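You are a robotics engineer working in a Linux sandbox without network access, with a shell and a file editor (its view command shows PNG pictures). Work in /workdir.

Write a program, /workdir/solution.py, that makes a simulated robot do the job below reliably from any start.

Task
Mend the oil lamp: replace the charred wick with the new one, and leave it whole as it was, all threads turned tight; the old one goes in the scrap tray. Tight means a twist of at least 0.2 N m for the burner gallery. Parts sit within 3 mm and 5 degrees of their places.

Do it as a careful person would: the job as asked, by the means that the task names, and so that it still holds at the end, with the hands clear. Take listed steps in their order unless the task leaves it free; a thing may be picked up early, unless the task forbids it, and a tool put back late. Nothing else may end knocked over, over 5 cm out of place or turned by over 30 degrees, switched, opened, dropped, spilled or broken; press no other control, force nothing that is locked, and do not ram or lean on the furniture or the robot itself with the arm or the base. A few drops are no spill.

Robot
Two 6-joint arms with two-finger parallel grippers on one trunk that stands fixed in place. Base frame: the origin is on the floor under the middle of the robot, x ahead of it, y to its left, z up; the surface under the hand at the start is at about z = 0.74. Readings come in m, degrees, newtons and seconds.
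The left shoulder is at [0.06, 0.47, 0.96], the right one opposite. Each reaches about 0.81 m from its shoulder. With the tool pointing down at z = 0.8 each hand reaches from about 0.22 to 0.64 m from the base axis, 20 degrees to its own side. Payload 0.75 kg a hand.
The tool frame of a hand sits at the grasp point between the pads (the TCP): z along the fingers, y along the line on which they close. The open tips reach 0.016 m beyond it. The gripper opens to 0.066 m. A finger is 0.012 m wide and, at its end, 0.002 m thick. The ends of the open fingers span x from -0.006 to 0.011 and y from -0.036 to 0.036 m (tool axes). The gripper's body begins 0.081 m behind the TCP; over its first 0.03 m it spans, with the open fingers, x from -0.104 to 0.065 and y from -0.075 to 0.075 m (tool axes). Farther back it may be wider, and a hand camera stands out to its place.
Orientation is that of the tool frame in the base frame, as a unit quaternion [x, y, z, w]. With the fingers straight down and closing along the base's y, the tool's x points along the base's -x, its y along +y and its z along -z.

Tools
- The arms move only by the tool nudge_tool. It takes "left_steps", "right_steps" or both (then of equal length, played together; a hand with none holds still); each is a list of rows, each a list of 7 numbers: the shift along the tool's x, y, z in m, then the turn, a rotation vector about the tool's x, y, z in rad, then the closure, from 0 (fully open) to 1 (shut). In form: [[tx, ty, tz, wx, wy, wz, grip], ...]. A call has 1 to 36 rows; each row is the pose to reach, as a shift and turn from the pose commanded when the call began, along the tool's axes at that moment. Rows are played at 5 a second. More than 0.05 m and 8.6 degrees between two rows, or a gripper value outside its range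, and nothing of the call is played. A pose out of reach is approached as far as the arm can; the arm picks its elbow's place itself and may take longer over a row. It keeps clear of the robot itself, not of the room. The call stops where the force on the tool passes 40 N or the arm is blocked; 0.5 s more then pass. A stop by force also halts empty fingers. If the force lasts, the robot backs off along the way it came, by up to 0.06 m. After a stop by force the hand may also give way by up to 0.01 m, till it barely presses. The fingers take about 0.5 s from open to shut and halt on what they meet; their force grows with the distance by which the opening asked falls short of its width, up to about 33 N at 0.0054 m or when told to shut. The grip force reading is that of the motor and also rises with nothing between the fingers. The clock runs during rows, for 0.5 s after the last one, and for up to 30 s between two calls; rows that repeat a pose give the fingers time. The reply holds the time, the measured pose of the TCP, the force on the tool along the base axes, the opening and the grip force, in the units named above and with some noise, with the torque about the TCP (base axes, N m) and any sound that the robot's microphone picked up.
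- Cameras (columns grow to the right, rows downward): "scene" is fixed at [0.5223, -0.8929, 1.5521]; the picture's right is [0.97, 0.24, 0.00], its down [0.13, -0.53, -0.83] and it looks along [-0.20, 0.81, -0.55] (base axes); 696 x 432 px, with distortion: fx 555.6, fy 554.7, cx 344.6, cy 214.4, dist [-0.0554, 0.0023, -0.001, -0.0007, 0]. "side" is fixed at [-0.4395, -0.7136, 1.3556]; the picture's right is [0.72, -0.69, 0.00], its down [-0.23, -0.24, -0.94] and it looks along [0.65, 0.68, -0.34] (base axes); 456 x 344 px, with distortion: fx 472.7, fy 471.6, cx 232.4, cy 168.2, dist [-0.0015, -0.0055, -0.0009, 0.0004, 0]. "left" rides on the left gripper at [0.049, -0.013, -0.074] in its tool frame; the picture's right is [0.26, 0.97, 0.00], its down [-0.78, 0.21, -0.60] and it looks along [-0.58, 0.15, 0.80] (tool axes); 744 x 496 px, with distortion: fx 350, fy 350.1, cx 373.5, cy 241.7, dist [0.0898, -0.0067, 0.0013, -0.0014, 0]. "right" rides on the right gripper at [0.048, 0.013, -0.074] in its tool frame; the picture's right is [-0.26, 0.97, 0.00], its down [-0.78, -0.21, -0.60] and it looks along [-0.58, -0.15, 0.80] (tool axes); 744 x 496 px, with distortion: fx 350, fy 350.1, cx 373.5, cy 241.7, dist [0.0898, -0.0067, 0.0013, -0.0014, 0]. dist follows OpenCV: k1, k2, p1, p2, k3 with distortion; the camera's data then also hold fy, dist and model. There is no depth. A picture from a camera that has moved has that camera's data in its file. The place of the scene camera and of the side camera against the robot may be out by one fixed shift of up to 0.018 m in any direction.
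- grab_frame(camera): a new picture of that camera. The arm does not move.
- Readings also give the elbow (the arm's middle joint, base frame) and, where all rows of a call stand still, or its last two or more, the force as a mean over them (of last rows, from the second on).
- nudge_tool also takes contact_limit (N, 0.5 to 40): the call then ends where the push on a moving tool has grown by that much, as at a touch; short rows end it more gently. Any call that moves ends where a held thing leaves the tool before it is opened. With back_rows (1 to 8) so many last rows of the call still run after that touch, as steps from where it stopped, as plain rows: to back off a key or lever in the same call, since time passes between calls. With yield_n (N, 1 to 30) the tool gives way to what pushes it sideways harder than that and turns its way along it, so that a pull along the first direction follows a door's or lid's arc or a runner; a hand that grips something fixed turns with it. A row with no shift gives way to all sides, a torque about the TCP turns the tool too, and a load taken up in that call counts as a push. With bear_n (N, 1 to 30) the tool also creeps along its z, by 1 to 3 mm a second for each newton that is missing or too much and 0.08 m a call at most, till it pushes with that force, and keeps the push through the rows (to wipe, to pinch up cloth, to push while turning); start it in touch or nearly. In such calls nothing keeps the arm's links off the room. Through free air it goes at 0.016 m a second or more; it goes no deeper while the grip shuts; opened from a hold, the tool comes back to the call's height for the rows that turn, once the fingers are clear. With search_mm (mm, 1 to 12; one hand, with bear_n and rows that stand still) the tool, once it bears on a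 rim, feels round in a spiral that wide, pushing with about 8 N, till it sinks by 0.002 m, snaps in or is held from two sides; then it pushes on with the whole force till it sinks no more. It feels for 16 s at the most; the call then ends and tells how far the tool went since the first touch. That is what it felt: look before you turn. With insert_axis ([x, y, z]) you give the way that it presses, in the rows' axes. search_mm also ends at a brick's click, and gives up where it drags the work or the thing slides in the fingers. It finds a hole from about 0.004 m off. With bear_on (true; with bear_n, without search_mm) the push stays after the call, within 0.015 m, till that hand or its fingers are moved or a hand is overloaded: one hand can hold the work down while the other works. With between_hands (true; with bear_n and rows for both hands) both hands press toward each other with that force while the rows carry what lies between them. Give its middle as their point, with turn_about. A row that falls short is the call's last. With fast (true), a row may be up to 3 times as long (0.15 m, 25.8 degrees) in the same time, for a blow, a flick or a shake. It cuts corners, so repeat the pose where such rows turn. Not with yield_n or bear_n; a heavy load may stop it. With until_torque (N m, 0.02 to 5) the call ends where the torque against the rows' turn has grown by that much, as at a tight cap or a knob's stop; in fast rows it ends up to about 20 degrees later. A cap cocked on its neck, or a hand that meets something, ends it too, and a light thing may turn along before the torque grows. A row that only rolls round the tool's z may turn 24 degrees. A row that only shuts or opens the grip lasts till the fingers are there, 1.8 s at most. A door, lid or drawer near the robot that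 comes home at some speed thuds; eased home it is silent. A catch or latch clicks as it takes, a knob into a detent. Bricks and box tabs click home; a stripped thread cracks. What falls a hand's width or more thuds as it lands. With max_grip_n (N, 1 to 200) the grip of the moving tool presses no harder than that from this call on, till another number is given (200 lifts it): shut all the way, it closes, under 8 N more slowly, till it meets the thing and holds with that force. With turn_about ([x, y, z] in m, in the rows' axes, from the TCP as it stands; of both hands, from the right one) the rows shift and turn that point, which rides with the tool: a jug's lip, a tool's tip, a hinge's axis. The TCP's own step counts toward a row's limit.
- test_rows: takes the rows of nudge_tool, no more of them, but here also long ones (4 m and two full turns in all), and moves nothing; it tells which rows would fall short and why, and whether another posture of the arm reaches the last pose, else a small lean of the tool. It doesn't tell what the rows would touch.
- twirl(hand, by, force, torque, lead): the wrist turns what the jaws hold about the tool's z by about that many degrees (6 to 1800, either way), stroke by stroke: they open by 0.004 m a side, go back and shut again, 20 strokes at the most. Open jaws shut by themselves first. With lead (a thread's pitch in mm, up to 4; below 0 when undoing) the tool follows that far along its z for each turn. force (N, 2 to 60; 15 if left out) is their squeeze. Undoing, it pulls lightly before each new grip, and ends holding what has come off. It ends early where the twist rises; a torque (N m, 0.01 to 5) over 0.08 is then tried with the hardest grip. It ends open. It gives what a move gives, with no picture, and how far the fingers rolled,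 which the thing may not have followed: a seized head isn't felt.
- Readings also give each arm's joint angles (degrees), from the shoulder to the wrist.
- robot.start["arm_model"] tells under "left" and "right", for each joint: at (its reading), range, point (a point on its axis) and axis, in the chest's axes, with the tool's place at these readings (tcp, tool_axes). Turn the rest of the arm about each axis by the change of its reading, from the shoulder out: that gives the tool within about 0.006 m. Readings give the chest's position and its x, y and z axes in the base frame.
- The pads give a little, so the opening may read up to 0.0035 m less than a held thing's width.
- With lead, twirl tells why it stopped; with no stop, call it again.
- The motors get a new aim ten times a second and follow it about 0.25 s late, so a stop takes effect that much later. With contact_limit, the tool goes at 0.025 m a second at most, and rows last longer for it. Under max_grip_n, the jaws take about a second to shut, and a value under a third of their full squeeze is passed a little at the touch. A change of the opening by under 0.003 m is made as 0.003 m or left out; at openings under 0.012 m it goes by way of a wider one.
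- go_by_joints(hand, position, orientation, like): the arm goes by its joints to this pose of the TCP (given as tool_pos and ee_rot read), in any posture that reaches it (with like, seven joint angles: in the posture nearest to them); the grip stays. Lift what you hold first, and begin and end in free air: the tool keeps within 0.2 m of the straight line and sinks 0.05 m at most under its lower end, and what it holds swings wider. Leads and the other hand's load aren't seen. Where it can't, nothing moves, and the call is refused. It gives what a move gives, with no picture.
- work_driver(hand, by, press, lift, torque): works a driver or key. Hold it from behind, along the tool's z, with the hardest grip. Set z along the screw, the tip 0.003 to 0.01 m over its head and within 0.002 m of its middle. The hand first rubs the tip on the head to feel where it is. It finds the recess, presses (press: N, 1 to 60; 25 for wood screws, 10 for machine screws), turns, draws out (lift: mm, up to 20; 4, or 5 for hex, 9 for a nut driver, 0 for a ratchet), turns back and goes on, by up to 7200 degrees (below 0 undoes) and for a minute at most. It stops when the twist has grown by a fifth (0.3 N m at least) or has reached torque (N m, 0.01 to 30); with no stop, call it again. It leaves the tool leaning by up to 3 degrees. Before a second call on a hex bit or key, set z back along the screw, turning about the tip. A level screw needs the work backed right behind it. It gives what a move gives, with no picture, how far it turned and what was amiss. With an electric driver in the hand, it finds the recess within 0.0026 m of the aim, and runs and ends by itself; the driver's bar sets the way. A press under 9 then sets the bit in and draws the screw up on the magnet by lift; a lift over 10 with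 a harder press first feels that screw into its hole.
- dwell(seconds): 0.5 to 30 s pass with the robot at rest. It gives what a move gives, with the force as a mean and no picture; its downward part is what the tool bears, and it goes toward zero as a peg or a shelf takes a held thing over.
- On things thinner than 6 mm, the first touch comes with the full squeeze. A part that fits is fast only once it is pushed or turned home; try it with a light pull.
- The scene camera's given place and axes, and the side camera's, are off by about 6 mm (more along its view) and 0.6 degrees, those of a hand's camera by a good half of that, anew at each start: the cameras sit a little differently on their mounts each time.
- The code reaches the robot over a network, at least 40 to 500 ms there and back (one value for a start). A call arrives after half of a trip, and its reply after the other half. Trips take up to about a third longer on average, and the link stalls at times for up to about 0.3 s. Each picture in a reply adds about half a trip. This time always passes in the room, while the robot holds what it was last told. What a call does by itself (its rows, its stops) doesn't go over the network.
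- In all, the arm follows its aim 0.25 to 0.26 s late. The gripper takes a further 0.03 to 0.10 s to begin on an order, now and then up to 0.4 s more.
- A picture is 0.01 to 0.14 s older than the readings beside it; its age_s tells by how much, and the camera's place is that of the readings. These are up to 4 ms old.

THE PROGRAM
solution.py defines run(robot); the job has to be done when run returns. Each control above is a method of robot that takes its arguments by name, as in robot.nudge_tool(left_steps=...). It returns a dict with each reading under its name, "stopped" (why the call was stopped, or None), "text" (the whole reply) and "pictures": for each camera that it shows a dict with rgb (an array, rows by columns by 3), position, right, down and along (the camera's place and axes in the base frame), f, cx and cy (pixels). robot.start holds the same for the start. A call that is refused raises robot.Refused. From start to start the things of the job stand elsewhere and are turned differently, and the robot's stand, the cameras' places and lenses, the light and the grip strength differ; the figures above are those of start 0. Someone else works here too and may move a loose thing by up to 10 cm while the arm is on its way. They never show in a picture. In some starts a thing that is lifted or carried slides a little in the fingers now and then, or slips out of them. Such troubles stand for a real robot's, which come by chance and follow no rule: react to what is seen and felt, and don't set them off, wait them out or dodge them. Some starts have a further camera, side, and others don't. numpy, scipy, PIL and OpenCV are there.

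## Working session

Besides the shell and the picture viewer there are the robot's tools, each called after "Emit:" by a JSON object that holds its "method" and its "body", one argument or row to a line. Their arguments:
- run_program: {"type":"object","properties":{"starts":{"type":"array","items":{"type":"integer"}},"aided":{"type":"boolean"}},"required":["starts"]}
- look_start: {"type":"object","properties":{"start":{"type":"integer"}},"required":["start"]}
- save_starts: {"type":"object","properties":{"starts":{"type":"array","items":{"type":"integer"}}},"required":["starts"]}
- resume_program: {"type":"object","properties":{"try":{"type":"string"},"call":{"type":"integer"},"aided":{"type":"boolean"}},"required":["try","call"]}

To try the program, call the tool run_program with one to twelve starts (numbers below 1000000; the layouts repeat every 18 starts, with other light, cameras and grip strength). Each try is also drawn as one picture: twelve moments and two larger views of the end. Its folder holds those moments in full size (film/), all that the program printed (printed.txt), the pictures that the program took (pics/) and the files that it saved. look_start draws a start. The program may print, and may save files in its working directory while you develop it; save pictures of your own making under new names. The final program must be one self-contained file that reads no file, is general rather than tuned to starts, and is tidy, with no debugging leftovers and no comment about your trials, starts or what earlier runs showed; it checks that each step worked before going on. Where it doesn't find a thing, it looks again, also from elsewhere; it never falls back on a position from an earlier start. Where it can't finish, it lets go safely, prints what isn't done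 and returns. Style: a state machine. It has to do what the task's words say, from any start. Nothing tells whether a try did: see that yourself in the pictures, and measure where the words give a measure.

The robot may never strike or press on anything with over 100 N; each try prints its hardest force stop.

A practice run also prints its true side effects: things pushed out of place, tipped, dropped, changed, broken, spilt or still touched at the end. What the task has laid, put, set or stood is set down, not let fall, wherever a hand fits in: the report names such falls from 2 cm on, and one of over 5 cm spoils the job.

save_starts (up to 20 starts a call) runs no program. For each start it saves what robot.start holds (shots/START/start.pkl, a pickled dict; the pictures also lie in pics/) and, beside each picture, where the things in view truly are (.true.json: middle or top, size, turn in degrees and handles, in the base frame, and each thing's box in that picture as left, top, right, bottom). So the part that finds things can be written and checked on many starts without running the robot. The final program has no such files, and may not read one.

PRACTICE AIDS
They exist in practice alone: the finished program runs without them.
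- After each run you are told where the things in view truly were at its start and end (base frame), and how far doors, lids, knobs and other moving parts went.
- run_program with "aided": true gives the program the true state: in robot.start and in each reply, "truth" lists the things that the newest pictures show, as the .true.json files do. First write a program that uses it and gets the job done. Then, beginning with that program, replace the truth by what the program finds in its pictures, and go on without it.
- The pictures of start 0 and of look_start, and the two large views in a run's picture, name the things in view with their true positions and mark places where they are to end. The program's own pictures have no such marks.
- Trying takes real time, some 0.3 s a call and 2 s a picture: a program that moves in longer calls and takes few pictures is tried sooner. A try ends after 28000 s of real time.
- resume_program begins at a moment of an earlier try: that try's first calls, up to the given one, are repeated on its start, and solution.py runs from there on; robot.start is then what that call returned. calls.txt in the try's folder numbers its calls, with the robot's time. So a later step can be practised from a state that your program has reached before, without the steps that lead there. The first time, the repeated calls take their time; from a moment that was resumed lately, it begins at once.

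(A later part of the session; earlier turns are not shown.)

```bash
cd /workdir && cat src/b_vision.py
```

```text
# ---------------------------------------------------------------- pictures

def sample(image, uv):
    flat = uv.reshape(-1, 2).astype(np.float32)
    padded = np.resize(flat, (len(flat) // 1024 + 1, 1024, 2))
    values = cv2.remap(image, padded, None, cv2.INTER_LINEAR, borderMode=cv2.BORDER_REPLICATE)
    return values.reshape((-1,) + image.shape[2:])[:len(flat)].reshape(uv.shape[:-1] + image.shape[2:])


def warmth(rgb):
    """High on brass and wood, below zero on the blue mat."""
    return (rgb[..., 0] - rgb[..., 2]) / (rgb.sum(-1) + 30)


def redness(rgb):
    return (rgb[..., 0] - 2 * rgb[..., 1] + rgb[..., 2]) / (rgb.sum(-1) + 30)


def like_brass(rgb):
    return (warmth(rgb) > 0.13) & (redness(rgb) < 0.33 * warmth(rgb))


def like_mat(rgb):
    return (warmth(rgb) < -0.035) & (rgb.sum(-1) > 130) & (rgb.sum(-1) < 420)


def like_tray(rgb):
    return (redness(rgb) > 0.09) & (redness(rgb) > 0.6 * warmth(rgb))


def white_balance(rgb):
    """The gain of each colour that makes the picture's palest parts a neutral light grey."""
    pixels = rgb.reshape(-1, 3).astype(np.float32)
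    return 200 / np.median(pixels[pixels.min(1) >= np.percentile(pixels.min(1), 88)], 0)


def edge_field(rgb, blur=0):
    """Each pixel's edge as a vector at twice its angle, of length near 1 for any clear edge."""
    soft = np.sqrt(rgb + 5)
    soft = cv2.GaussianBlur(soft, (0, 0), blur) if blur else soft
    gx, gy = cv2.Sobel(soft, cv2.CV_32F, 1, 0) / 8, cv2.Sobel(soft, cv2.CV_32F, 0, 1) / 8
    size = np.sqrt((gx * gx + gy * gy).sum(2))
    knee = 0.15 / (1 + blur)
    return np.stack([(gx * gx - gy * gy).sum(2), 2 * (gx * gy).sum(2)], -1) / (size * (size + knee) + 1e-6)[..., None]


def stated_pose(data):
    axes = np.array([data["right"], data["down"], data["along"]]).T
    return Pose(data["position"], Rotation.from_matrix(axes).as_matrix())


class Picture:
    """One picture of a hand's camera. Its pose and the tool's are set by the hand that took it."""

    def __init__(self, data, gain):
        self.rgb = cv2.GaussianBlur((data["rgb"] * gain).astype(np.float32), (0, 0), 0.6)
        self.focal = np.array([data["f"], data.get("fy", data["f"])])
        self.centre = np.array([data["cx"], data["cy"]])
        self.dist = np.array(data.get("dist", np.zeros(5)), float)
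        self.size = np.array(self.rgb.shape[1::-1])
        self.pose = self.tool = self.q = None
        self.gap = 0.0
        self.fitted = False
        self.fields = {}
        self.fingers = np.zeros(self.rgb.shape[:2], np.float32)

    def project(self, points, camera=None):
        camera = camera or self.pose
        local = (points - camera.p) @ camera.R
        depth = np.maximum(local[..., 2], 1e-3)
        x, y = local[..., 0] / depth, local[..., 1] / depth
        k1, k2, p1, p2, k3 = self.dist
        r2 = np.minimum(x * x + y * y, 3.0)
        grow = 1 + r2 * (k1 + r2 * (k2 + r2 * k3))
        uv = np.stack([x * grow + 2 * p1 * x * y + p2 * (r2 + 2 * x * x),
                       y * grow + 2 * p2 * x * y + p1 * (r2 + 2 * y * y)], -1)
        return np.clip(uv, -20, 20) * self.focal + self.centre

    def rays(self, uv):
        K = np.array([[self.focal[0], 0, self.centre[0]], [0, self.focal[1], self.centre[1]], [0, 0, 1]])
        xy = cv2.undistortPoints(np.array(uv, float).reshape(-1, 1, 2), K, self.dist).reshape(-1, 2)
        return np.c_[xy, np.ones(len(xy))] @ self.pose.R.T

    def on_level(self, uv, z):
        rays = self.rays(uv)
        return self.pose.p + rays * ((z - self.pose.p[2]) / np.minimum(rays[:, 2], -1e-3))[:, None]

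    def inside(self, uv):
        return np.all((uv > 3) & (uv < self.size - 4), -1)

    def mask_fingers(self, mount, gap):
        self.gap = gap
        mask = np.zeros(self.fingers.shape, np.uint8)
        for side in (-1, 1):
            corners = finger_corners(gap, side, 68 * MM)
            rim = np.vstack([np.linspace(a, b, 12) for a, b in zip(corners, np.roll(corners, -1, 0))])
            cv2.fillConvexPoly(mask, cv2.convexHull(self.project(rim, mount).astype(np.int32)), 1)
        self.fingers = cv2.dilate(mask, np.ones((9, 9))).astype(np.float32)

    def shows(self, points):
        """Which points lie in the picture and are not behind a finger."""
        uv = self.project(points)
        between = abs((points - self.tool.p) @ self.tool.R[:, 1]) < self.gap / 2 - 0.3 * MM
        return self.inside(uv) & (between | (sample(self.fingers, uv) < 0.5))

    def top_view(self, z, cell):
        """The picture laid onto a level of the work area: the cells' places, colours, and which are in view."""
        x, y = np.arange(0.1, 0.7, cell), np.arange(-0.45, 0.65, cell)
        places = lattice(x, y, [z]).reshape(len(x), len(y), 3)
        uv = self.project(places)
        return places, sample(self.rgb, uv), self.inside(uv) & (sample(self.fingers, uv) < 0.5)

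    def frame(self, edges, camera=None):
        """The edges' pixels and outward normals."""
        uv = self.project(edges.at, camera)
        along = self.project(edges.at + 1e-4 * edges.along, camera) - uv
        normal = unit(np.c_[along[:, 1], -along[:, 0]])
        outward = np.sum(normal * (self.project(edges.at + 1e-4 * edges.out, camera) - uv), 1)
        return uv, np.where(outward[:, None] < 0, -normal, normal)

    def snap(self, uv, normal, spread, kind):
        """How far along each normal the likeliest edge of this kind lies, and whether there is one."""
        reach = np.ceil(1.5 * spread + 0.5) + 2
        steps = np.arange(-reach, reach + 0.1, 0.5)
        colours = sample(self.rgb, uv[:, None] + normal[:, None] * steps[:, None])
        inner, outer, steps = colours[:, :-8], colours[:, 8:], steps[4:-4]
        slope = np.linalg.norm(colours[:, 5:-3] - colours[:, 3:-5], axis=2)
        fit = np.clip(slope / (1.2 if kind == "any" else 2.5) - 1, 0, 1)
        if kind == "warm":
            fit *= np.clip((warmth(inner) - warmth(outer)) / 0.12 - 0.5, 0, 1) * ~like_tray(inner)
        elif kind == "dark":
            fit *= (inner.mean(2) < 75) & (outer.mean(2) > inner.mean(2) + 6)
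        peak = np.zeros(slope.shape, bool)
        peak[:, 1:-1] = (slope[:, 1:-1] >= slope[:, :-2]) & (slope[:, 1:-1] > slope[:, 2:])
        score = fit * peak * np.sqrt(slope) * np.exp(-0.5 * (steps / spread) ** 2)
        rows, best = np.arange(len(uv)), np.clip(score.argmax(1), 1, len(steps) - 2)
        a, b, c = slope[rows, best - 1], slope[rows, best], slope[rows, best + 1]
        offset = steps[best] + np.clip(0.25 * (a - c) / np.minimum(a - 2 * b + c, -1e-6), -0.5, 0.5)
        return offset, score[rows, best] > 0.3

    def support(self, uv, normal, blur=0):
        """From 1 where the picture has an edge across the normal to -1 where it has one along it."""
        if blur not in self.fields:
            self.fields[blur] = edge_field(self.rgb, blur)
        field = sample(self.fields[blur], uv)
        return field[..., 0] * (normal[..., 0] ** 2 - normal[..., 1] ** 2) + field[..., 1] * 2 * normal.prod(-1)

    @cached_property
    def warm_edges(self):
        """All pixels where brass or wood borders on the mat, with their normals."""
        smooth = cv2.GaussianBlur(warmth(self.rgb), (0, 0), 0.8)
        gx, gy = cv2.Sobel(smooth, cv2.CV_32F, 1, 0), cv2.Sobel(smooth, cv2.CV_32F, 0, 1)
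        v, u = np.nonzero(cv2.Canny((gx * 1250).astype(np.int16), (gy * 1250).astype(np.int16), 150, 300,
                                    L2gradient=True) * (self.fingers == 0))
        uv, normal = np.c_[u, v].astype(float), -unit(np.c_[gx[v, u], gy[v, u]])
        inner, outer = sample(self.rgb, uv - 1.5 * normal), sample(self.rgb, uv + 4 * normal)
        keep = (like_mat(outer) & (warmth(inner) > warmth(outer) + 0.13) & (warmth(inner) > 0.06)
                & (redness(inner) < 0.33 * warmth(inner)))
        return uv[keep], normal[keep]


def pose_jacobian(picture, points, normal, pivot, camera=None):
    """Pixels along the normals per shift of the points and per turn about the pivot."""
    uv = picture.project(points, camera)
    shift = np.stack([np.sum((picture.project(points + d, camera) - uv) * normal, 1) for d in np.eye(3) * 1e-5], 1)
    return np.c_[shift, np.cross(points - pivot, shift)] / 1e-5


def robust_step(jacobian, offset, weight, state, prior_info, scale):
    """One reweighted Gauss-Newton step on a state with a zero-mean prior; gives the step and the information."""
    step = np.zeros(len(state))
    for _ in range(3):
        w = weight / (1 + ((offset - jacobian @ step) / scale) ** 2)
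        info = jacobian.T @ (jacobian * w[:, None]) + prior_info
        step = np.linalg.solve(info, jacobian.T @ (w * offset) - prior_info @ state)
    return step, info


def fit_mount(picture, mount, gap):
    """The camera's true place on the hand, from the outline of the fingers."""
    edges = finger_edges(gap, 12 * MM)
    uv, normal = picture.frame(edges, mount)
    grid = np.arange(-12, 12.1, 0.75) * MM
    shifts = lattice(grid, grid, grid)
    moved = picture.project(edges.at[::2] - shifts[:, None], mount)
    light = np.log(picture.rgb.mean(2) + 10)
    contrast = sample(light, moved + 3 * normal[::2]) - sample(light, moved - 3 * normal[::2])
    state = np.r_[shifts[np.clip(contrast, -0.4, 0.4).sum(1).argmax()], np.zeros(3)]
    prior = np.diag(np.repeat([5 * MM, 0.3 * DEG], 3) ** -2.0)
    edges = finger_edges(gap, 30 * MM)
    for spread in (5, 3, 2, 1, 1):
        camera = mount.plus(state)
        uv, normal = picture.frame(edges, camera)
        offset, found = picture.snap(uv, normal, spread, "dark")
        jacobian = -pose_jacobian(picture, edges.at, normal, camera.p, camera)
        state += robust_step(jacobian, offset, found * 1.0, state, prior, 0.4 * spread)[0]
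    return mount.plus(state), np.mean(found & (abs(offset) < 0.8))


def match_site(picture, mat, lamp, hidden, spread, rough):
    """Match the edges of the mat and the lamp to those of the picture, at most about spread pixels away.

    Gives, for each match: the pixels that it moves for a change of the camera's pose (6 numbers), the mat's
    (x, y, turn) and the lamp's (x, y); the pixels that it is off; its weight; and whether it is the mat's."""
    eye = picture.pose.p - lamp.p
    outline = LAMP.edges(eye, 1.5 * MM)
    beside = outline.at + 1.5 * MM * unit(outline.out) - eye
    against_mat = ~LAMP.hides(eye - beside * eye[2] / np.minimum(beside[:, 2:], -MM), eye)
    outline = outline[against_mat & (apart(outline.at, 0) > 42 * MM)].placed(lamp)
    border = mat_edges(4 * MM).placed(mat)
    edges = Edges.join([outline, border[~LAMP.hides(border.at - lamp.p, eye)]])
    keep = picture.shows(edges.at) & ~hidden(edges.at, picture.pose.p)
    edges, is_mat = edges[keep], (np.arange(len(edges)) >= len(outline))[keep]
    uv, normal = picture.frame(edges)
    moves = pose_jacobian(picture, edges.at, normal, picture.pose.p)
    of_mat = np.c_[moves[:, :2], np.cross(edges.at - mat.p, moves[:, :3])[:, 2]]
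    jacobian = np.c_[-moves, of_mat * is_mat[:, None], moves[:, :2] * ~is_mat[:, None]]
    if rough and len(uv) and len(picture.warm_edges[0]):
        seen, seen_normal = picture.warm_edges
        stretch = 3 * spread + 10
        distance, k = cKDTree(np.c_[uv, stretch * normal]).query(np.c_[seen, stretch * seen_normal])
        weight = 0.5 / spread ** 2 / (1 + (distance / (spread + 3)) ** 2) ** 2
        return jacobian[k], np.sum((seen - uv[k]) * normal[k], 1), weight, is_mat[k]
    offset, found = picture.snap(uv, normal, spread, "warm")
    return jacobian, offset, found * np.where(is_mat, 1.0, 0.5), is_mat


def visible_edges(picture, shape, pose, hidden, step):
    edges = shape.edges(pose.inv().apply(picture.pose.p), step).placed(pose)
    return edges[picture.shows(edges.at) & ~hidden(edges.at, picture.pose.p)]


def fit_part(picture, shape, guess, slack, tilt, hidden):
    """Fit a part's pose to its edges; slack (along the base axes) and tilt tell how far off the guess may be.

    Gives the pose and the share of its edge points that the picture bears out."""
    top = Pose(UP * shape.rims[0, 1])
    start, state = guess @ top, np.zeros(6)
    spreads = np.r_[slack, tilt, tilt, 1e-4]
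    pixel = np.linalg.norm(start.p - picture.pose.p) / picture.focal[0]
    units = np.repeat([pixel, 2 * pixel / shape.height], 3)

    def edges_at(state, step):
        return visible_edges(picture, shape, start.plus(state) @ top.inv(), hidden, step * pixel)

    def scan(state, reach, blur):
        """The best state on a grid round this one; with no turn in the grid, by the part's upper end alone."""
        edges, centre = edges_at(state, 7), start.p + state[:3]
        edges = edges if reach[3] else edges[edges.at[:, 2] > centre[2] - 45 * MM]
        if len(edges) < 12:
            return state
        counts = np.minimum(np.round(reach / (units * (1 + blur))), 12)
        steps = lattice(*(np.arange(-n, n + 1) / max(n, 1) for n in counts)) * reach
        moved = edges.at + steps[:, None, :3] + np.cross(steps[:, None, 3:], edges.at - centre)
        score = picture.support(picture.project(moved), picture.frame(edges)[1], blur).mean(1)
        return state + steps[np.argmax(score - 0.006 * np.sum(((state + steps) / spreads) ** 2, 1))]

    shifts, turns = 2.5 * spreads * [1, 1, 1, 0, 0, 0], 2.5 * spreads * [0, 0, 0, 1, 1, 0]
    state = scan(scan(state, shifts, 1.2), np.minimum(shifts, 3 * units), 0)
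    state = scan(state, turns, 0.6)
    for spread in (3, 2, 1.5, 1, 1):
        edges = edges_at(state, 3)
        if len(edges) < 20:
            return guess, 0.0
        uv, normal = picture.frame(edges)
        offset, found = picture.snap(uv, normal, spread, "any")
        jacobian = pose_jacobian(picture, edges.at, normal, start.p + state[:3])
        state = state + robust_step(jacobian, offset, found * 1.0, state, np.diag(spreads ** -2.0), 0.4 * spread)[0]
    agree = found & (abs(offset) < 0.9) & (picture.support(uv + normal * offset[:, None], normal) > 0.25)
    return start.plus(state) @ top.inv(), float(agree.mean())


def correlate(image, kernel):
    return cv2.filter2D(image.astype(np.float32), -1, kernel.astype(np.float32), borderType=cv2.BORDER_CONSTANT)


def polar_kernel(radius, cell):
    """The radius and the angle of each cell in a square round the origin."""
    side = np.arange(-np.ceil(radius / cell), np.ceil(radius / cell) + 1) * cell
    return np.hypot(side, side[:, None]), np.arctan2(side[:, None], side)


def find_mat(pictures):
    """Roughly where the mat lies: the place of its outline that holds most of its colour and least of the table's."""
    cell, blue, white = 4 * MM, False, False
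    for picture in pictures:
        places, colours, seen = picture.top_view(MAT_Z, cell)
        blue, white = blue | seen & like_mat(colours), white | seen & (colours.min(-1) > 150)
    score = correlate(blue - 0.5 * white, np.ones(np.round(2 * MAT_HALF / cell).astype(int))) * cell ** 2
    return Pose(places[score > score.max() - 1e-4].mean(0)) if score.max() > 0.02 else None


def on_mat(mat, places, margin=0.0):
    return np.all(abs(mat.inv().apply(places)[..., :2]) < MAT_HALF - margin, -1)


def find_lamp(picture, mat):
    """Roughly where the lamp stands: a brass disc of its size on the mat."""
    cell = 3 * MM
    places, colours, seen = picture.top_view(MAT_Z + 45 * MM, cell)
    radius, _ = polar_kernel(85 * MM, cell)
    disc, ring = radius < 48 * MM, (radius > 66 * MM) & (radius < 85 * MM)
    brass = correlate(seen & like_brass(colours), disc / disc.sum())
    score = (brass + 0.6 * correlate(seen & like_mat(colours), ring / ring.sum())) * (brass > 0.5) * on_mat(mat, places)
    return Pose(places.reshape(-1, 3)[score.argmax()] - UP * 45 * MM) if score.max() > 0.85 else None


def find_tray(picture):
    """The middle of the red tray, if enough of it is in view to tell."""
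    places, colours, seen = picture.top_view(MAT_Z + 14 * MM, 2 * MM)
    red = cv2.morphologyEx((seen & like_tray(colours)).astype(np.uint8), cv2.MORPH_OPEN, np.ones((3, 3)))
    for outline in sorted(cv2.findContours(red, cv2.RETR_EXTERNAL, cv2.CHAIN_APPROX_NONE)[0], key=len)[::-1]:
        (col, row), sides, _ = cv2.minAreaRect(outline)
        if np.all(abs(np.sort(sides) * 2 * MM - TRAY_SIZE) < 13 * MM):
            return Pose(places[int(round(row)), int(round(col))] - UP * 14 * MM)
    return None


def ring_places(picture, shape, foot_z, allowed, count=4):
    """The allowed places where the picture best shows the rims of such a part, standing upright."""
    cell, score = 1 * MM, 0
    radius, angle = polar_kernel(shape.radius + 3 * MM, cell)
    for height in np.unique(shape.rims[:, 1]):
        places, colours, seen = picture.top_view(foot_z + height, cell)
        field = edge_field(colours, 0.8) * seen[..., None]
        ring = sum(np.exp(-0.5 * ((radius - r) / cell) ** 2) for r, h in shape.rims if h == height)
        ring /= ring.sum() * (1 if height == shape.rims[0, 1] else 2)
        score += correlate(field[..., 0], ring * np.cos(2 * angle)) + correlate(field[..., 1], ring * np.sin(2 * angle))
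    peaks = (score == cv2.dilate(score, np.ones((15, 15)))) & (score > 0.1)
    feet, score = places[peaks] * [1, 1, 0] + UP * foot_z, score[peaks]
    return [foot for foot in feet[np.argsort(-score)] if allowed(foot)][:count]
```

```bash
cd /workdir && cat src/c_arm.py
```

```text
# ---------------------------------------------------------------- arms

class Chain:
    """An arm's kinematics as its motors see it; angles in radians."""
    MASSES = np.array([0, 0, 0.7, 0.35, 0.3, 0.65])     # kg, lumped at the joints

    def __init__(self, start, name):
        model, chest = start["arm_model"][name], np.array(start["chest position"])
        self.used = [i for i, axis in enumerate(model["axis"]) if np.linalg.norm(axis) > 0.5]
        self.rest = np.radians(model["at"])[self.used]
        self.limits = np.radians(model["range"])[self.used]
        self.axes = unit(np.array(model["axis"])[self.used])
        self.points = np.array(model["point"])[self.used] + chest
        self.tool = Pose(model["tcp"] + chest, Rotation.from_matrix(np.array(model["tool_axes"]).T).as_matrix())
        self.shoulder = self.points[1]

    def links(self, q):
        """The tool's pose, and the axis and the place of each joint."""
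        link, axes, points = Pose(), [], []
        for axis, point, angle in zip(self.axes, self.points, q - self.rest):
            axes.append(link.R @ axis)
            points.append(link.apply(point))
            turn = rot(axis * angle)
            link = link @ Pose(point - turn @ point, turn)
        return link @ self.tool, np.array(axes), np.array(points)

    def forward(self, q):
        """The tool's pose and the Jacobian at the TCP."""
        tool, axes, points = self.links(q)
        return tool, np.c_[np.cross(axes, tool.p - points), axes].T

    def weight(self, q):
        """The torque that the arm's own weight puts on each joint."""
        _, axes, points = self.links(q)
        return np.array([np.cross(self.MASSES[j:] @ (points[j:] - points[j]), -9.81 * UP) @ axes[j] for j in range(6)])

    def inverse(self, pose, q):
        """The joint angles next to q that give the pose, or None."""
        scale = np.repeat([1.0, 0.2], 3)
        for _ in range(30):
            tool, jacobian = self.forward(q)
            error, jacobian = pose.minus(tool) * scale, jacobian * scale[:, None]
            if np.linalg.norm(error) < 2e-6:
                return q
            step = jacobian.T @ np.linalg.solve(jacobian @ jacobian.T + 2e-6 * np.eye(6), error)
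            q = np.clip(q + step * min(1, 0.3 / abs(step).max()), *self.limits.T)
        return None


class Hand:
    """One arm with its gripper and camera. Its poses are the true ones, not those that the motors read.

    The error of the reading (joint zeros, the place of the arm's base, the camera's mount) is learnt from
    the pictures, and the joints' friction from every free move."""
    ERROR_SPREAD = np.r_[np.array([0.7, 0.7, 0.7, 2.5, 3, 3.5]) * DEG, np.array([3, 3, 15]) * MM,
                         np.array([0.6, 0.6, 0.3]) * DEG, [0.4 * MM] * 3, [0.2 * DEG] * 3]
    ERROR_DRIFT = np.r_[[0.01 * DEG] * 6, [0.05 * MM] * 3, [0.005 * DEG] * 3, np.zeros(6)]
    LOCAL_SPREAD = np.repeat([0.3 * MM, 0.05 * DEG], 3)              # what that leaves unexplained at any one pose
    STIFFNESS = np.array([45.0, 265.0, 227.0, 78.0, 37.0, 10.4])     # N m per rad
    FRICTION = np.array([0.1, 0.5, 0.3, 0.05, 0.16, 0.05]) * DEG     # lag of a joint behind its command
    LOAD_FRICTION = np.array([0, 0.09, 0.02, 0, 0, 0]) * DEG         # more of it for each N m of weight
    SAG = np.array([0, 0.17, 0.13, 0, 0.2, 0]) * DEG                 # for each N m of weight
    SHOWN_FRICTION = np.array([0.2, 0.8, 0.8, 0.1, 0.1, 0.04])       # N m
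    OPENING = 66 * MM

    def __init__(self, robot, name):
        self.robot, self.name = robot, name
        self.chain = Chain(robot.start, name)
        self.q = self.chain.rest.copy()
        self.reply = robot.start
        self.closure = 0.0
        self.error, self.local = np.zeros(18), np.zeros(6)
        self.lag_middle, self.lag_half = np.zeros(6), self.FRICTION.copy()
        self.command = self.q_command = None
        self.resync()
        data = robot.start["pictures"][name]
        self.gain = white_balance(data["rgb"])
        self.stated_mount = self.chain.tool.inv() @ stated_pose(data)
        self.mount, self.mount_quality = fit_mount(Picture(data, self.gain), self.stated_mount, self.gap)

    # ----- where the hand truly is

    def base(self, error):
        return Pose(error[6:9]).shifted(self.chain.shoulder) @ Pose(R=rot(error[9:12])) @ Pose(-self.chain.shoulder)

    def tool_at(self, q, error, local):
        return (self.base(error) @ self.chain.forward(q + error[:6])[0]).plus(local)

    def camera_jacobian(self, q):
        """How the camera's pose changes with the arm's 18 errors and the 6 local ones."""
        poses = [self.tool_at(q, e[:18], e[18:]) @ self.mount.plus(e[12:18])
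                 for e in np.r_[self.error, self.local] + 1e-6 * np.eye(25, 24)]
        return np.stack([pose.minus(poses[-1]) for pose in poses[:-1]], 1) / 1e-6

    @property
    def pose(self):
        return self.tool_at(self.q, self.error, self.local)

    @property
    def gap(self):
        return self.reply[self.name + "_finger_gap"]

    @property
    def wrench(self):
        force = self.reply.get(self.name + "_mean force", self.reply[self.name + "_ft_force"])
        return np.r_[force, self.reply[self.name + "_ft_torque"]]

    @property
    def heading(self):
        return bearing(-self.pose.R[:, 0])

    @property
    def roll(self):
        """How far the wrist is turned from its middle, anticlockwise seen from above."""
        return self.q[5] * self.roll_sense

    @property
    def roll_sense(self):
        return np.sign(self.chain.forward(self.q)[1][5, 5])

    def azimuth(self, place):
        return bearing(place - self.chain.shoulder)

    def joints_for(self, pose, near=None):
        near = self.q if near is None else near
        q = self.chain.inverse(self.base(self.error).inv() @ pose.plus(-self.local), near + self.error[:6])
        return None if q is None else q - self.error[:6]

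    def reaches(self, pose, bend=22 * DEG):
        """Whether the pose can be held with the elbow still bent by that much and no joint at its end."""
        q = self.joints_for(pose, self.chain.rest)
        return (q is not None and q[2] > bend and abs(q[3]) < 80 * DEG
                and np.all((q > self.chain.limits[:, 0] + 4 * DEG) & (q < self.chain.limits[:, 1] - 4 * DEG)))

    def read(self, reply):
        """Take the joint angles from a reply, sharpened by its finer reading of the TCP's place."""
        self.reply = reply
        q = np.radians(reply[self.name + "_joint angles"])[self.chain.used]
        tool, jacobian = self.chain.forward(q)
        J = jacobian[:3]
        self.q = q + J.T @ np.linalg.solve(J @ J.T + 0.01 * np.eye(3), reply[self.name + "_tool_pos"] - tool.p)

    def snapshot(self):
        data = self.robot.grab_frame(camera=self.name)["pictures"][self.name]
        q = self.chain.inverse(stated_pose(data) @ self.stated_mount.inv(), self.q)
        self.q = self.q if q is None else q
        picture = Picture(data, self.gain)
        if self.mount_quality < 0.8 and self.closure == 0:
            self.mount, self.mount_quality = max((self.mount, self.mount_quality),
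                                                 fit_mount(picture, self.stated_mount, self.gap), key=lambda f: f[1])
        picture.q = self.q
        picture.mask_fingers(self.mount.plus(self.error[12:18]), self.gap)
        self.place(picture)
        return picture

    def place(self, picture):
        picture.tool = self.tool_at(picture.q, self.error, self.local)
        picture.pose = picture.tool @ self.mount.plus(self.error[12:18])

    # ----- motion

    def play(self, commands, **options):
        """Send commanded joint angles, one set a row; tells whether all were played."""
        while commands:
            batch, commands = commands[:36], commands[36:]
            poses = [self.chain.forward(q)[0] for q in batch]
            steps = [self.command.inv() @ pose for pose in poses]
            rows = [[*map(float, step.p), *map(float, rotvec(step.R)), float(self.closure)] for step in steps]
            self.read(self.robot.nudge_tool(**{self.name + "_steps": rows}, **options))
            self.command, self.q_command = poses[-1], batch[-1]
            if self.reply["stopped"]:
                self.resync()
                return False
        return True

    def resync(self):
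        """At rest, and after a stop, the robot commands what bears the arm and the twist that it reads."""
        self.q_command = self.q - self.SAG * self.chain.weight(self.q)
        self.q_command[5] -= self.wrench[5] * self.roll_sense / self.STIFFNESS[5]
        self.command = self.chain.forward(self.q_command)[0]

    def friction(self, q):
        """The middle and the half width of the band by which each joint lags behind its command."""
        weight = self.chain.weight(q)
        return self.lag_middle - self.SAG * weight, self.lag_half + self.LOAD_FRICTION * abs(weight)

    def follow(self, poses, push=0.0, hold=3, learn=True):
        """Go through the poses, a row each, leading every joint by its friction; push is a force to bear down with."""
        targets = [self.q]
        for pose in poses:
            targets.append(self.joints_for(pose, targets[-1]))
            if targets[-1] is None or abs(targets[-1] - targets[-2]).max() > 40 * DEG:
                raise Trouble("a pose is out of the %s arm's reach" % self.name)
        moving = abs(np.array(targets) - self.q).max(0) > 0.02 * DEG
        middle, half = self.friction(self.q)
        side = np.clip((self.q_command - self.q - middle) / half, -1, 1) * moving
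        commands, run = [self.q_command], np.zeros(6)
        for before, q in zip(targets, targets[1:]):
            step = (q - before) * moving
            run = np.where(run * step < 0, step, run + step)
            side = np.clip(side + step / (0.04 * DEG), -1, 1)
            middle, half = self.friction(q)
            torque = -push * self.chain.forward(q)[1][2]
            lead = middle + half * np.clip(side + 4 * torque / self.SHOWN_FRICTION, -1, 1) + torque / self.STIFFNESS
            commands += self.between(commands[-1], q + lead)
        if not self.play(commands[1:] + commands[-1:] * hold):
            raise Trouble("the %s arm was stopped: %s" % (self.name, self.reply["stopped"]))
        if learn and not push:
            miss = np.clip(targets[-1] - self.q, -0.8 * DEG, 0.8 * DEG) * (abs(run) > 0.1 * DEG)
            self.lag_middle = self.lag_middle + 0.2 * miss
            self.lag_half = np.clip(self.lag_half + 0.07 * miss * np.sign(run), 0.3 * self.FRICTION, 2 * self.FRICTION)

    def between(self, start, end):
        """The commands that lead from start to end without too long a row."""
        step = self.chain.forward(end)[0].minus(self.chain.forward(start)[0])
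        count = int(max(np.linalg.norm(step[:3]) / 0.044, np.linalg.norm(step[3:]) / (8.2 * DEG))) + 1
        return list(np.linspace(start, end, count + 1)[1:])

    def move(self, *goals, speed=0.12, **options):
        """Go straight from goal to goal, starting and ending each leg gently."""
        poses, start = [], self.pose
        for goal in goals:
            step = goal.minus(start)
            rows = max(np.linalg.norm(step[:3]) / (0.2 * speed), np.linalg.norm(step[3:]) / (7 * DEG))
            shares = np.linspace(0, 1, int(1.15 * rows) + 2)[1:]
            poses += [start.plus(step * (s - 0.08 * np.sin(2 * np.pi * s))) for s in shares]
            start = goal
        self.follow(poses, **options)

    def settle(self, goal, point=(0, 0, 0), within=0.4 * MM, tries=6):
        """Correct small misses until a point that rides with the tool is where it should be.

        What is right already is left alone, since every joint that moves comes to rest a little at random."""
        axes = rot(UP * self.azimuth(goal.p))
        for _ in range(tries):
            pose = self.pose
            place, turn = pose.apply(np.array(point)), goal.minus(pose)[3:]
            miss = (goal.apply(np.array(point)) - place) @ axes
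            wrong = abs(miss) > [within, within, 1.5 * MM]
            askew = np.linalg.norm(turn[:2]) > 0.6 * DEG
            if not wrong.any() and not askew:
                return
            wrong[[0, 2]] = wrong[0] or wrong[2]
            self.follow([pose.turned_about(place, turn * askew).shifted(axes @ (miss * wrong))])

    def lower(self, goal, stride):
        """Go down to the goal in short strides; tells whether something held the hand up."""
        start, learnt, usual = self.pose, (self.lag_middle, self.lag_half), 3 * MM
        step = goal.minus(start)
        for share in np.linspace(0, 1, int(abs(step[2]) / stride) + 2)[1:]:
            aim = start.plus(step * share)
            self.move(aim, speed=0.025, learn=stride > 5 * MM)
            lag = self.pose.p[2] - aim.p[2]
            if lag > usual + 7 * MM or self.wrench[2] > (4 if lag > usual + 3 * MM else 6.5):
                self.lag_middle, self.lag_half = learnt
                return True
            usual = np.clip(lag, 0, usual)
        return False

    def relax(self):
        """Stop pressing on whatever the hand touches."""
        self.follow([self.pose], hold=1, learn=False)

    def twist(self, angle, **options):
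        """Turn the last joint alone, anticlockwise seen from above; tells whether it went all the way."""
        end = self.q_command + np.eye(6)[5] * angle * self.roll_sense
        return self.play(list(np.linspace(self.q_command, end, int(abs(angle) / (8.2 * DEG)) + 2)[1:]), **options)

    def shut(self, force=200):
        self.closure = 1.0
        self.play([self.q_command] * 6, max_grip_n=force)

    def open(self, gap=OPENING):
        self.closure = float(np.clip(1 - gap / self.OPENING, 0, 1))
        self.play([self.q_command] * 3)
```

```bash
cd /workdir && cat src/d_bench.py
```

```text
# ---------------------------------------------------------------- the bench

class Thing:
    """Something on the bench. It rests on another thing or is held by a hand, and moves with that."""

    def __init__(self, name, shape=None, bulk=()):
        self.name, self.shape = name, shape
        self.bulk = np.array(bulk, float).reshape(-1, 2) * MM      # upright cylinders round it: radius, height
        self.on, self.offset = None, None

    @property
    def pose(self):
        return self.offset if self.on is None else self.on.pose @ self.offset

    def put(self, on, pose):
        self.on, self.offset = on, on.pose.inv() @ pose


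class Part(Thing):
    """A part of the lamp. Lengths are given in mm.

    seat: the height of its foot in the lamp; entry: where its foot is when its narrowest fit begins;
    grip: the height over its foot at which the pads take it; width: the opening that they then read."""
    PAD = np.array([2.0, 0, 8.0]) * MM      # the middle of the pads in the tool frame

    def __init__(self, name, shape, seat, entry, grip, width):
        super().__init__(name, shape, [shape.radius / MM, shape.height / MM])
        self.seat, self.entry, self.grip, self.width = seat * MM, entry * MM, grip * MM, width * MM

    def held(self, lean):
        """Its pose in the tool frame when it is taken with the fingers leaning by that much."""
        axes = tool_down(0, lean)
        return Pose(UP * self.grip - axes @ (self.PAD * [self.shape is not GALLERY, 1, 1]), axes).inv()


class Bench:
    """What is known of the board and the things on it, and one Kalman filter for the places of the mat and
    the lamp (its first five states) and the errors of both arms."""
    GOOD_FIT = 0.45

    def __init__(self, hands):
        self.hands = hands
        self.mat = Thing("mat")
        self.lamp = Thing("lamp", LAMP, [(57, 64), (52, 82), (23, 95), (11, 128)])
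        self.tray = Thing("scrap tray", bulk=[(62, 18)])
        self.old_wick = Part("charred wick", WICK, seat=92, entry=128, grip=25, width=27.4)
        self.new_wick = Part("new wick", WICK, seat=92, entry=128, grip=25, width=27.4)
        self.tube = Part("wick tube", TUBE, seat=95, entry=132, grip=18, width=33.4)
        self.spreader = Part("flame spreader", SPREADER, seat=114, entry=128, grip=29, width=30.3)
        self.gallery = Part("burner gallery", GALLERY, seat=87, entry=113, grip=12, width=55.5)
        self.chimney = Part("chimney", CHIMNEY, seat=104, entry=120, grip=110, width=38)
        self.burner = [self.tube, self.spreader, self.gallery, self.chimney]
        self.parts = [self.old_wick, self.new_wick] + self.burner
        for part in [self.old_wick] + self.burner:
            part.on, part.offset = self.lamp, Pose(UP * part.seat)
        self.state = np.zeros(5 + 18 * len(hands))
        self.cov = np.diag(np.r_[0.03, 0.15, 3 * DEG, 0.03, 0.03, np.tile(Hand.ERROR_SPREAD, len(hands))] ** 2)

    def known(self, without=()):
        return [thing for thing in [self.lamp, self.tray] + self.parts if thing.offset is not None
                and thing not in without]

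    def stack(self):
        """The parts that sit in the lamp, from the bottom up."""
        return [part for part in self.parts if part.on is self.lamp]

    def load(self, hand):
        return next((part for part in self.parts if part.on is hand), None)

    # ----- seeing

    def hidden_by(self, things):
        """A test for which points these things hide from an eye."""
        solids = [(thing.shape, thing.pose.inv()) for thing in things if thing.shape]

        def hidden(points, eye):
            return np.any([np.zeros(len(points), bool)]
                          + [shape.hides(into.apply(points), into.apply(eye)) for shape, into in solids], 0)
        return hidden

    def adopt(self, state):
        self.state = state.copy()
        self.mat.offset = Pose(np.r_[state[:2], MAT_Z], rot(UP * state[2]))
        self.lamp.offset = Pose(np.r_[state[3:5], MAT_Z])
        for hand, error in zip(self.hands, self.state[5:].reshape(-1, 18)):
            hand.error = error

    def centre_mat(self, pictures):
        """Place the mat along its length by its colour, since a single picture may show neither of its ends."""
        mat = find_mat(pictures)
        if mat and abs(mat.p[1] - self.state[1]) > 15 * MM:
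            self.adopt(np.r_[self.state[0], mat.p[1], self.state[2:]])

    def doubt_lamp(self, spread):
        self.cov[[3, 4], [3, 4]] += spread ** 2

    def calibrate(self, hand, pictures, rough=False, prior=None):
        """Correct the filter by the edges of the mat and the lamp in these pictures, all at once.

        Tells whether the edges are where they should be; if not, nothing changes."""
        before, size = (self.state, hand.local), len(self.state)
        mean, cov = prior or (self.state, self.cov)
        own, extra = 5 + 18 * self.hands.index(hand) + np.arange(18), 6 * len(pictures)
        prior_info = block_diag(np.linalg.inv(cov), np.diag(np.tile(Hand.LOCAL_SPREAD, len(pictures)) ** -2.0))
        change, maps = np.r_[self.state - mean, np.zeros(extra)], np.zeros((len(pictures), 11, size + extra))
        maps[:, 6:, :5] = np.eye(5)
        for k, picture in enumerate(pictures):
            maps[k][:6, np.r_[own, size + 6 * k + np.arange(6)]] = hand.camera_jacobian(picture.q)
        coarse = list(np.repeat([40, 28, 20, 14, 10, 7, 5], 2)) if rough else []
        for stage, spread in enumerate(coarse + [7, 4, 2, 1, 1]):
            matches, wide = [], stage < len(coarse)
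            for picture, hand.local, into in zip(pictures, change[size:].reshape(-1, 6), maps):
                hand.place(picture)
                jacobian, *rest = match_site(picture, self.mat.pose, self.lamp.pose,
                                             self.hidden_by(self.known([self.lamp])), spread, wide)
                matches.append((jacobian @ into, *rest))
            jacobian, offset, weight, is_mat = map(np.concatenate, zip(*matches))
            step, info = robust_step(jacobian, offset, weight, change, prior_info, spread * (1 if wide else 0.5))
            change = change + step
            self.adopt(mean + change[:size])
        agree = (weight > 0) & (abs(offset) < 1)
        self.last = [(np.sum(agree & kind), np.sum(kind)) for kind in (is_mat, ~is_mat)], change @ prior_info @ change, change
        agreed = (all(np.sum(agree & kind) >= 0.3 * np.sum(kind) - 12 for kind in (is_mat, ~is_mat))
                  and change @ prior_info @ change < 100 + extra * 3)
        if agreed:
            self.cov, hand.local = np.linalg.inv(info)[:size, :size], change[-6:]
            self.cov[own, own] += Hand.ERROR_DRIFT ** 2
        else:
            self.adopt(before[0])
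            hand.local = before[1]
        hand.place(pictures[-1])
        return agreed

    def look(self, hand):
        """Take a picture and find the hand's true pose by it. A lamp that has been moved is found again."""
        picture = hand.snapshot()
        picture.fitted = self.calibrate(hand, [picture])
        if not picture.fitted:
            state, cov = self.state, self.cov.copy()
            lamp = find_lamp(picture, self.mat.pose) or self.lamp.pose
            self.adopt(np.r_[state[:3], lamp.p[:2], state[5:]])
            self.doubt_lamp(20 * MM)
            picture.fitted = self.calibrate(hand, [picture], rough=True)
            if not picture.fitted:
                self.adopt(state)
                self.cov = cov
        return picture

    def fit(self, part, picture, guess, slack, tilt):
        return fit_part(picture, part.shape, guess, np.array(slack) * MM, tilt * DEG, self.hidden_by(self.known([part])))

    def measure(self, part, picture, slack, tilt=0.2):
        """Correct a part's pose by the picture; tells whether it is seen about where it should be."""
        pose, quality = self.fit(part, picture, part.pose, slack, tilt)
        if quality >= self.GOOD_FIT:
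            part.put(part.on, pose)
        return quality >= self.GOOD_FIT

    def measure_held(self, part, picture):
        """Correct a held part's pose by the picture. It has mostly kept its place, but may have slid or swung."""
        pose, quality = self.fit(part, picture, part.pose, (0.7, 0.7, 1.5), 0.5)
        fits = [(pose, quality + 0.05), self.fit(part, picture, part.pose, (2, 2, 3), 2)]
        if max(quality for _, quality in fits) < 0.62:
            pads, across = part.on.pose.apply(Part.PAD), part.on.pose.R[:, 1]
            fits += [self.fit(part, picture, part.pose.turned_about(pads, across * swing * DEG), (3, 3, 5), 2.5)
                     for swing in (0, -3, 3, -7, 7, -12, 12, -18, 18)]
        pose, quality = max(fits, key=lambda fit: fit[1])
        if quality >= self.GOOD_FIT:
            part.put(part.on, pose)
        return quality >= self.GOOD_FIT

    def spot(self, thing, picture):
        """Look for the tray or a part anywhere on the board; tells whether it is found."""
        if thing is self.tray:
            pose = find_tray(picture)
        else:
            others = [other for other in self.known([thing, self.tray]) if other.on not in self.hands]

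            def free(foot):
                return on_mat(self.mat.pose, foot) and all(
                    apart(foot, other.pose.p) > other.bulk[0, 0] + 0.5 * thing.shape.radius for other in others)
            fits = [self.fit(thing, picture, Pose(foot), (2, 2, 0.3), 0.2)
                    for foot in ring_places(picture, thing.shape, MAT_Z, free)]
            pose, quality = max(fits, key=lambda fit: fit[1], default=(None, 0))
            pose = pose if quality >= self.GOOD_FIT else None
        if pose:
            thing.put(self.mat, pose)
        return pose is not None

    def tray_surrounds(self, foot, picture):
        """Whether the picture shows the tray's red floor all round this place, as far as it shows it."""
        points = foot + circle_edges(30 * MM, 0, 3 * MM).at
        points = points[picture.shows(points) & ~self.hidden_by(self.known())(points, picture.pose.p)]
        return np.sum(~like_tray(sample(picture.rgb, picture.project(points)))) <= 0.2 * len(points)

    def wick_in_tube(self, picture):
        """Whether the charred wick blackens the bore of the held tube."""
        tube = self.tube.pose
        facing = bearing(tube.inv().apply(picture.pose.p)) + np.linspace(-0.6, 0.6, 9)
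        wall, bore = (np.median(sample(picture.rgb, picture.project(tube.apply(swept(np.array([r, 15]) * MM, facing)))))
                      for r in (17, -15.3))
        return bore < 0.22 * wall

    # ----- keeping clear

    def clearance(self, poses, gap, load=None, without=()):
        """The least room that the gripper, and the part that it holds, has at these poses of the tool."""
        hull = gripper_hull(gap)
        if load:
            radius, height = load.bulk[0]
            hull = np.vstack([hull] + [load.offset.apply(circle_edges(radius, z, 10 * MM).at) for z in (0, height / 2)])
        points = np.vstack([pose.apply(hull) for pose in poses])
        height = points[:, 2] - MAT_Z
        behind_board = MAT_HALF[0] + 25 * MM + 0.35 * height - self.mat.pose.inv().apply(points)[:, 0]
        room = [np.maximum(behind_board, height - BACKDROP_HEIGHT), np.maximum(*(points[:, [0, 2]] - STAND_CORNER).T)]
        for thing in self.known(without):
            if thing.on not in self.hands:
                foot = thing.pose.p
                room += [np.maximum(apart(points, foot) - radius, points[:, 2] - foot[2] - top)
                         for radius, top in thing.bulk]
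        return np.min(room)

    def stance(self, hand, part, held, foot, lift):
        """The best pose of the tool that has the part, so held, upright at this place, or None."""
        without = [part] + [thing for thing in self.known() if apart(foot, thing.pose.p) < 15 * MM]
        options = []
        for turn in np.array([0, 15, -15, 30, -30, 45, -45, 60, -60, 80, -80]) * DEG:
            pose = Pose(foot, rot(UP * (hand.azimuth(foot) + turn))) @ held.inv()
            room = self.clearance([pose], min(part.width + 18 * MM, Hand.OPENING), without=without)
            if room > 6 * MM:
                options.append((min(room, 22 * MM) - abs(turn) * 8 * MM, pose))
        best = [pose for _, pose in sorted(options, key=lambda option: -option[0])][:4]
        return next((pose for pose in best if hand.reaches(pose, 40 * DEG) and hand.reaches(pose.raised(lift), 34 * DEG)), None)

    def route(self, hand, goal):
        """Waypoints that take the hand up, across and down to the goal, no higher than is safe; or None."""
        start, gap, load = hand.pose, hand.gap, self.load(hand)
        lifts = np.arange(0, 0.27, 0.015)
        ends = [[pose for pose in map(end.raised, lifts) if self.clearance([pose], gap, load) > 12 * MM
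                 and hand.reaches(pose, 15 * DEG)] for end in (start, goal)]
        for up, over in sorted(((a, b) for a in ends[0] for b in ends[1]), key=lambda ab: ab[0].p[2] + ab[1].p[2]):
            way = [up.plus(over.minus(up) * share) for share in np.linspace(0, 1, 16)[1:-1]]
            if self.clearance(way[::4], gap, load) > 15 * MM and self.clearance(way, gap, load) > 15 * MM:
                return [up, over, goal]
        return None
```

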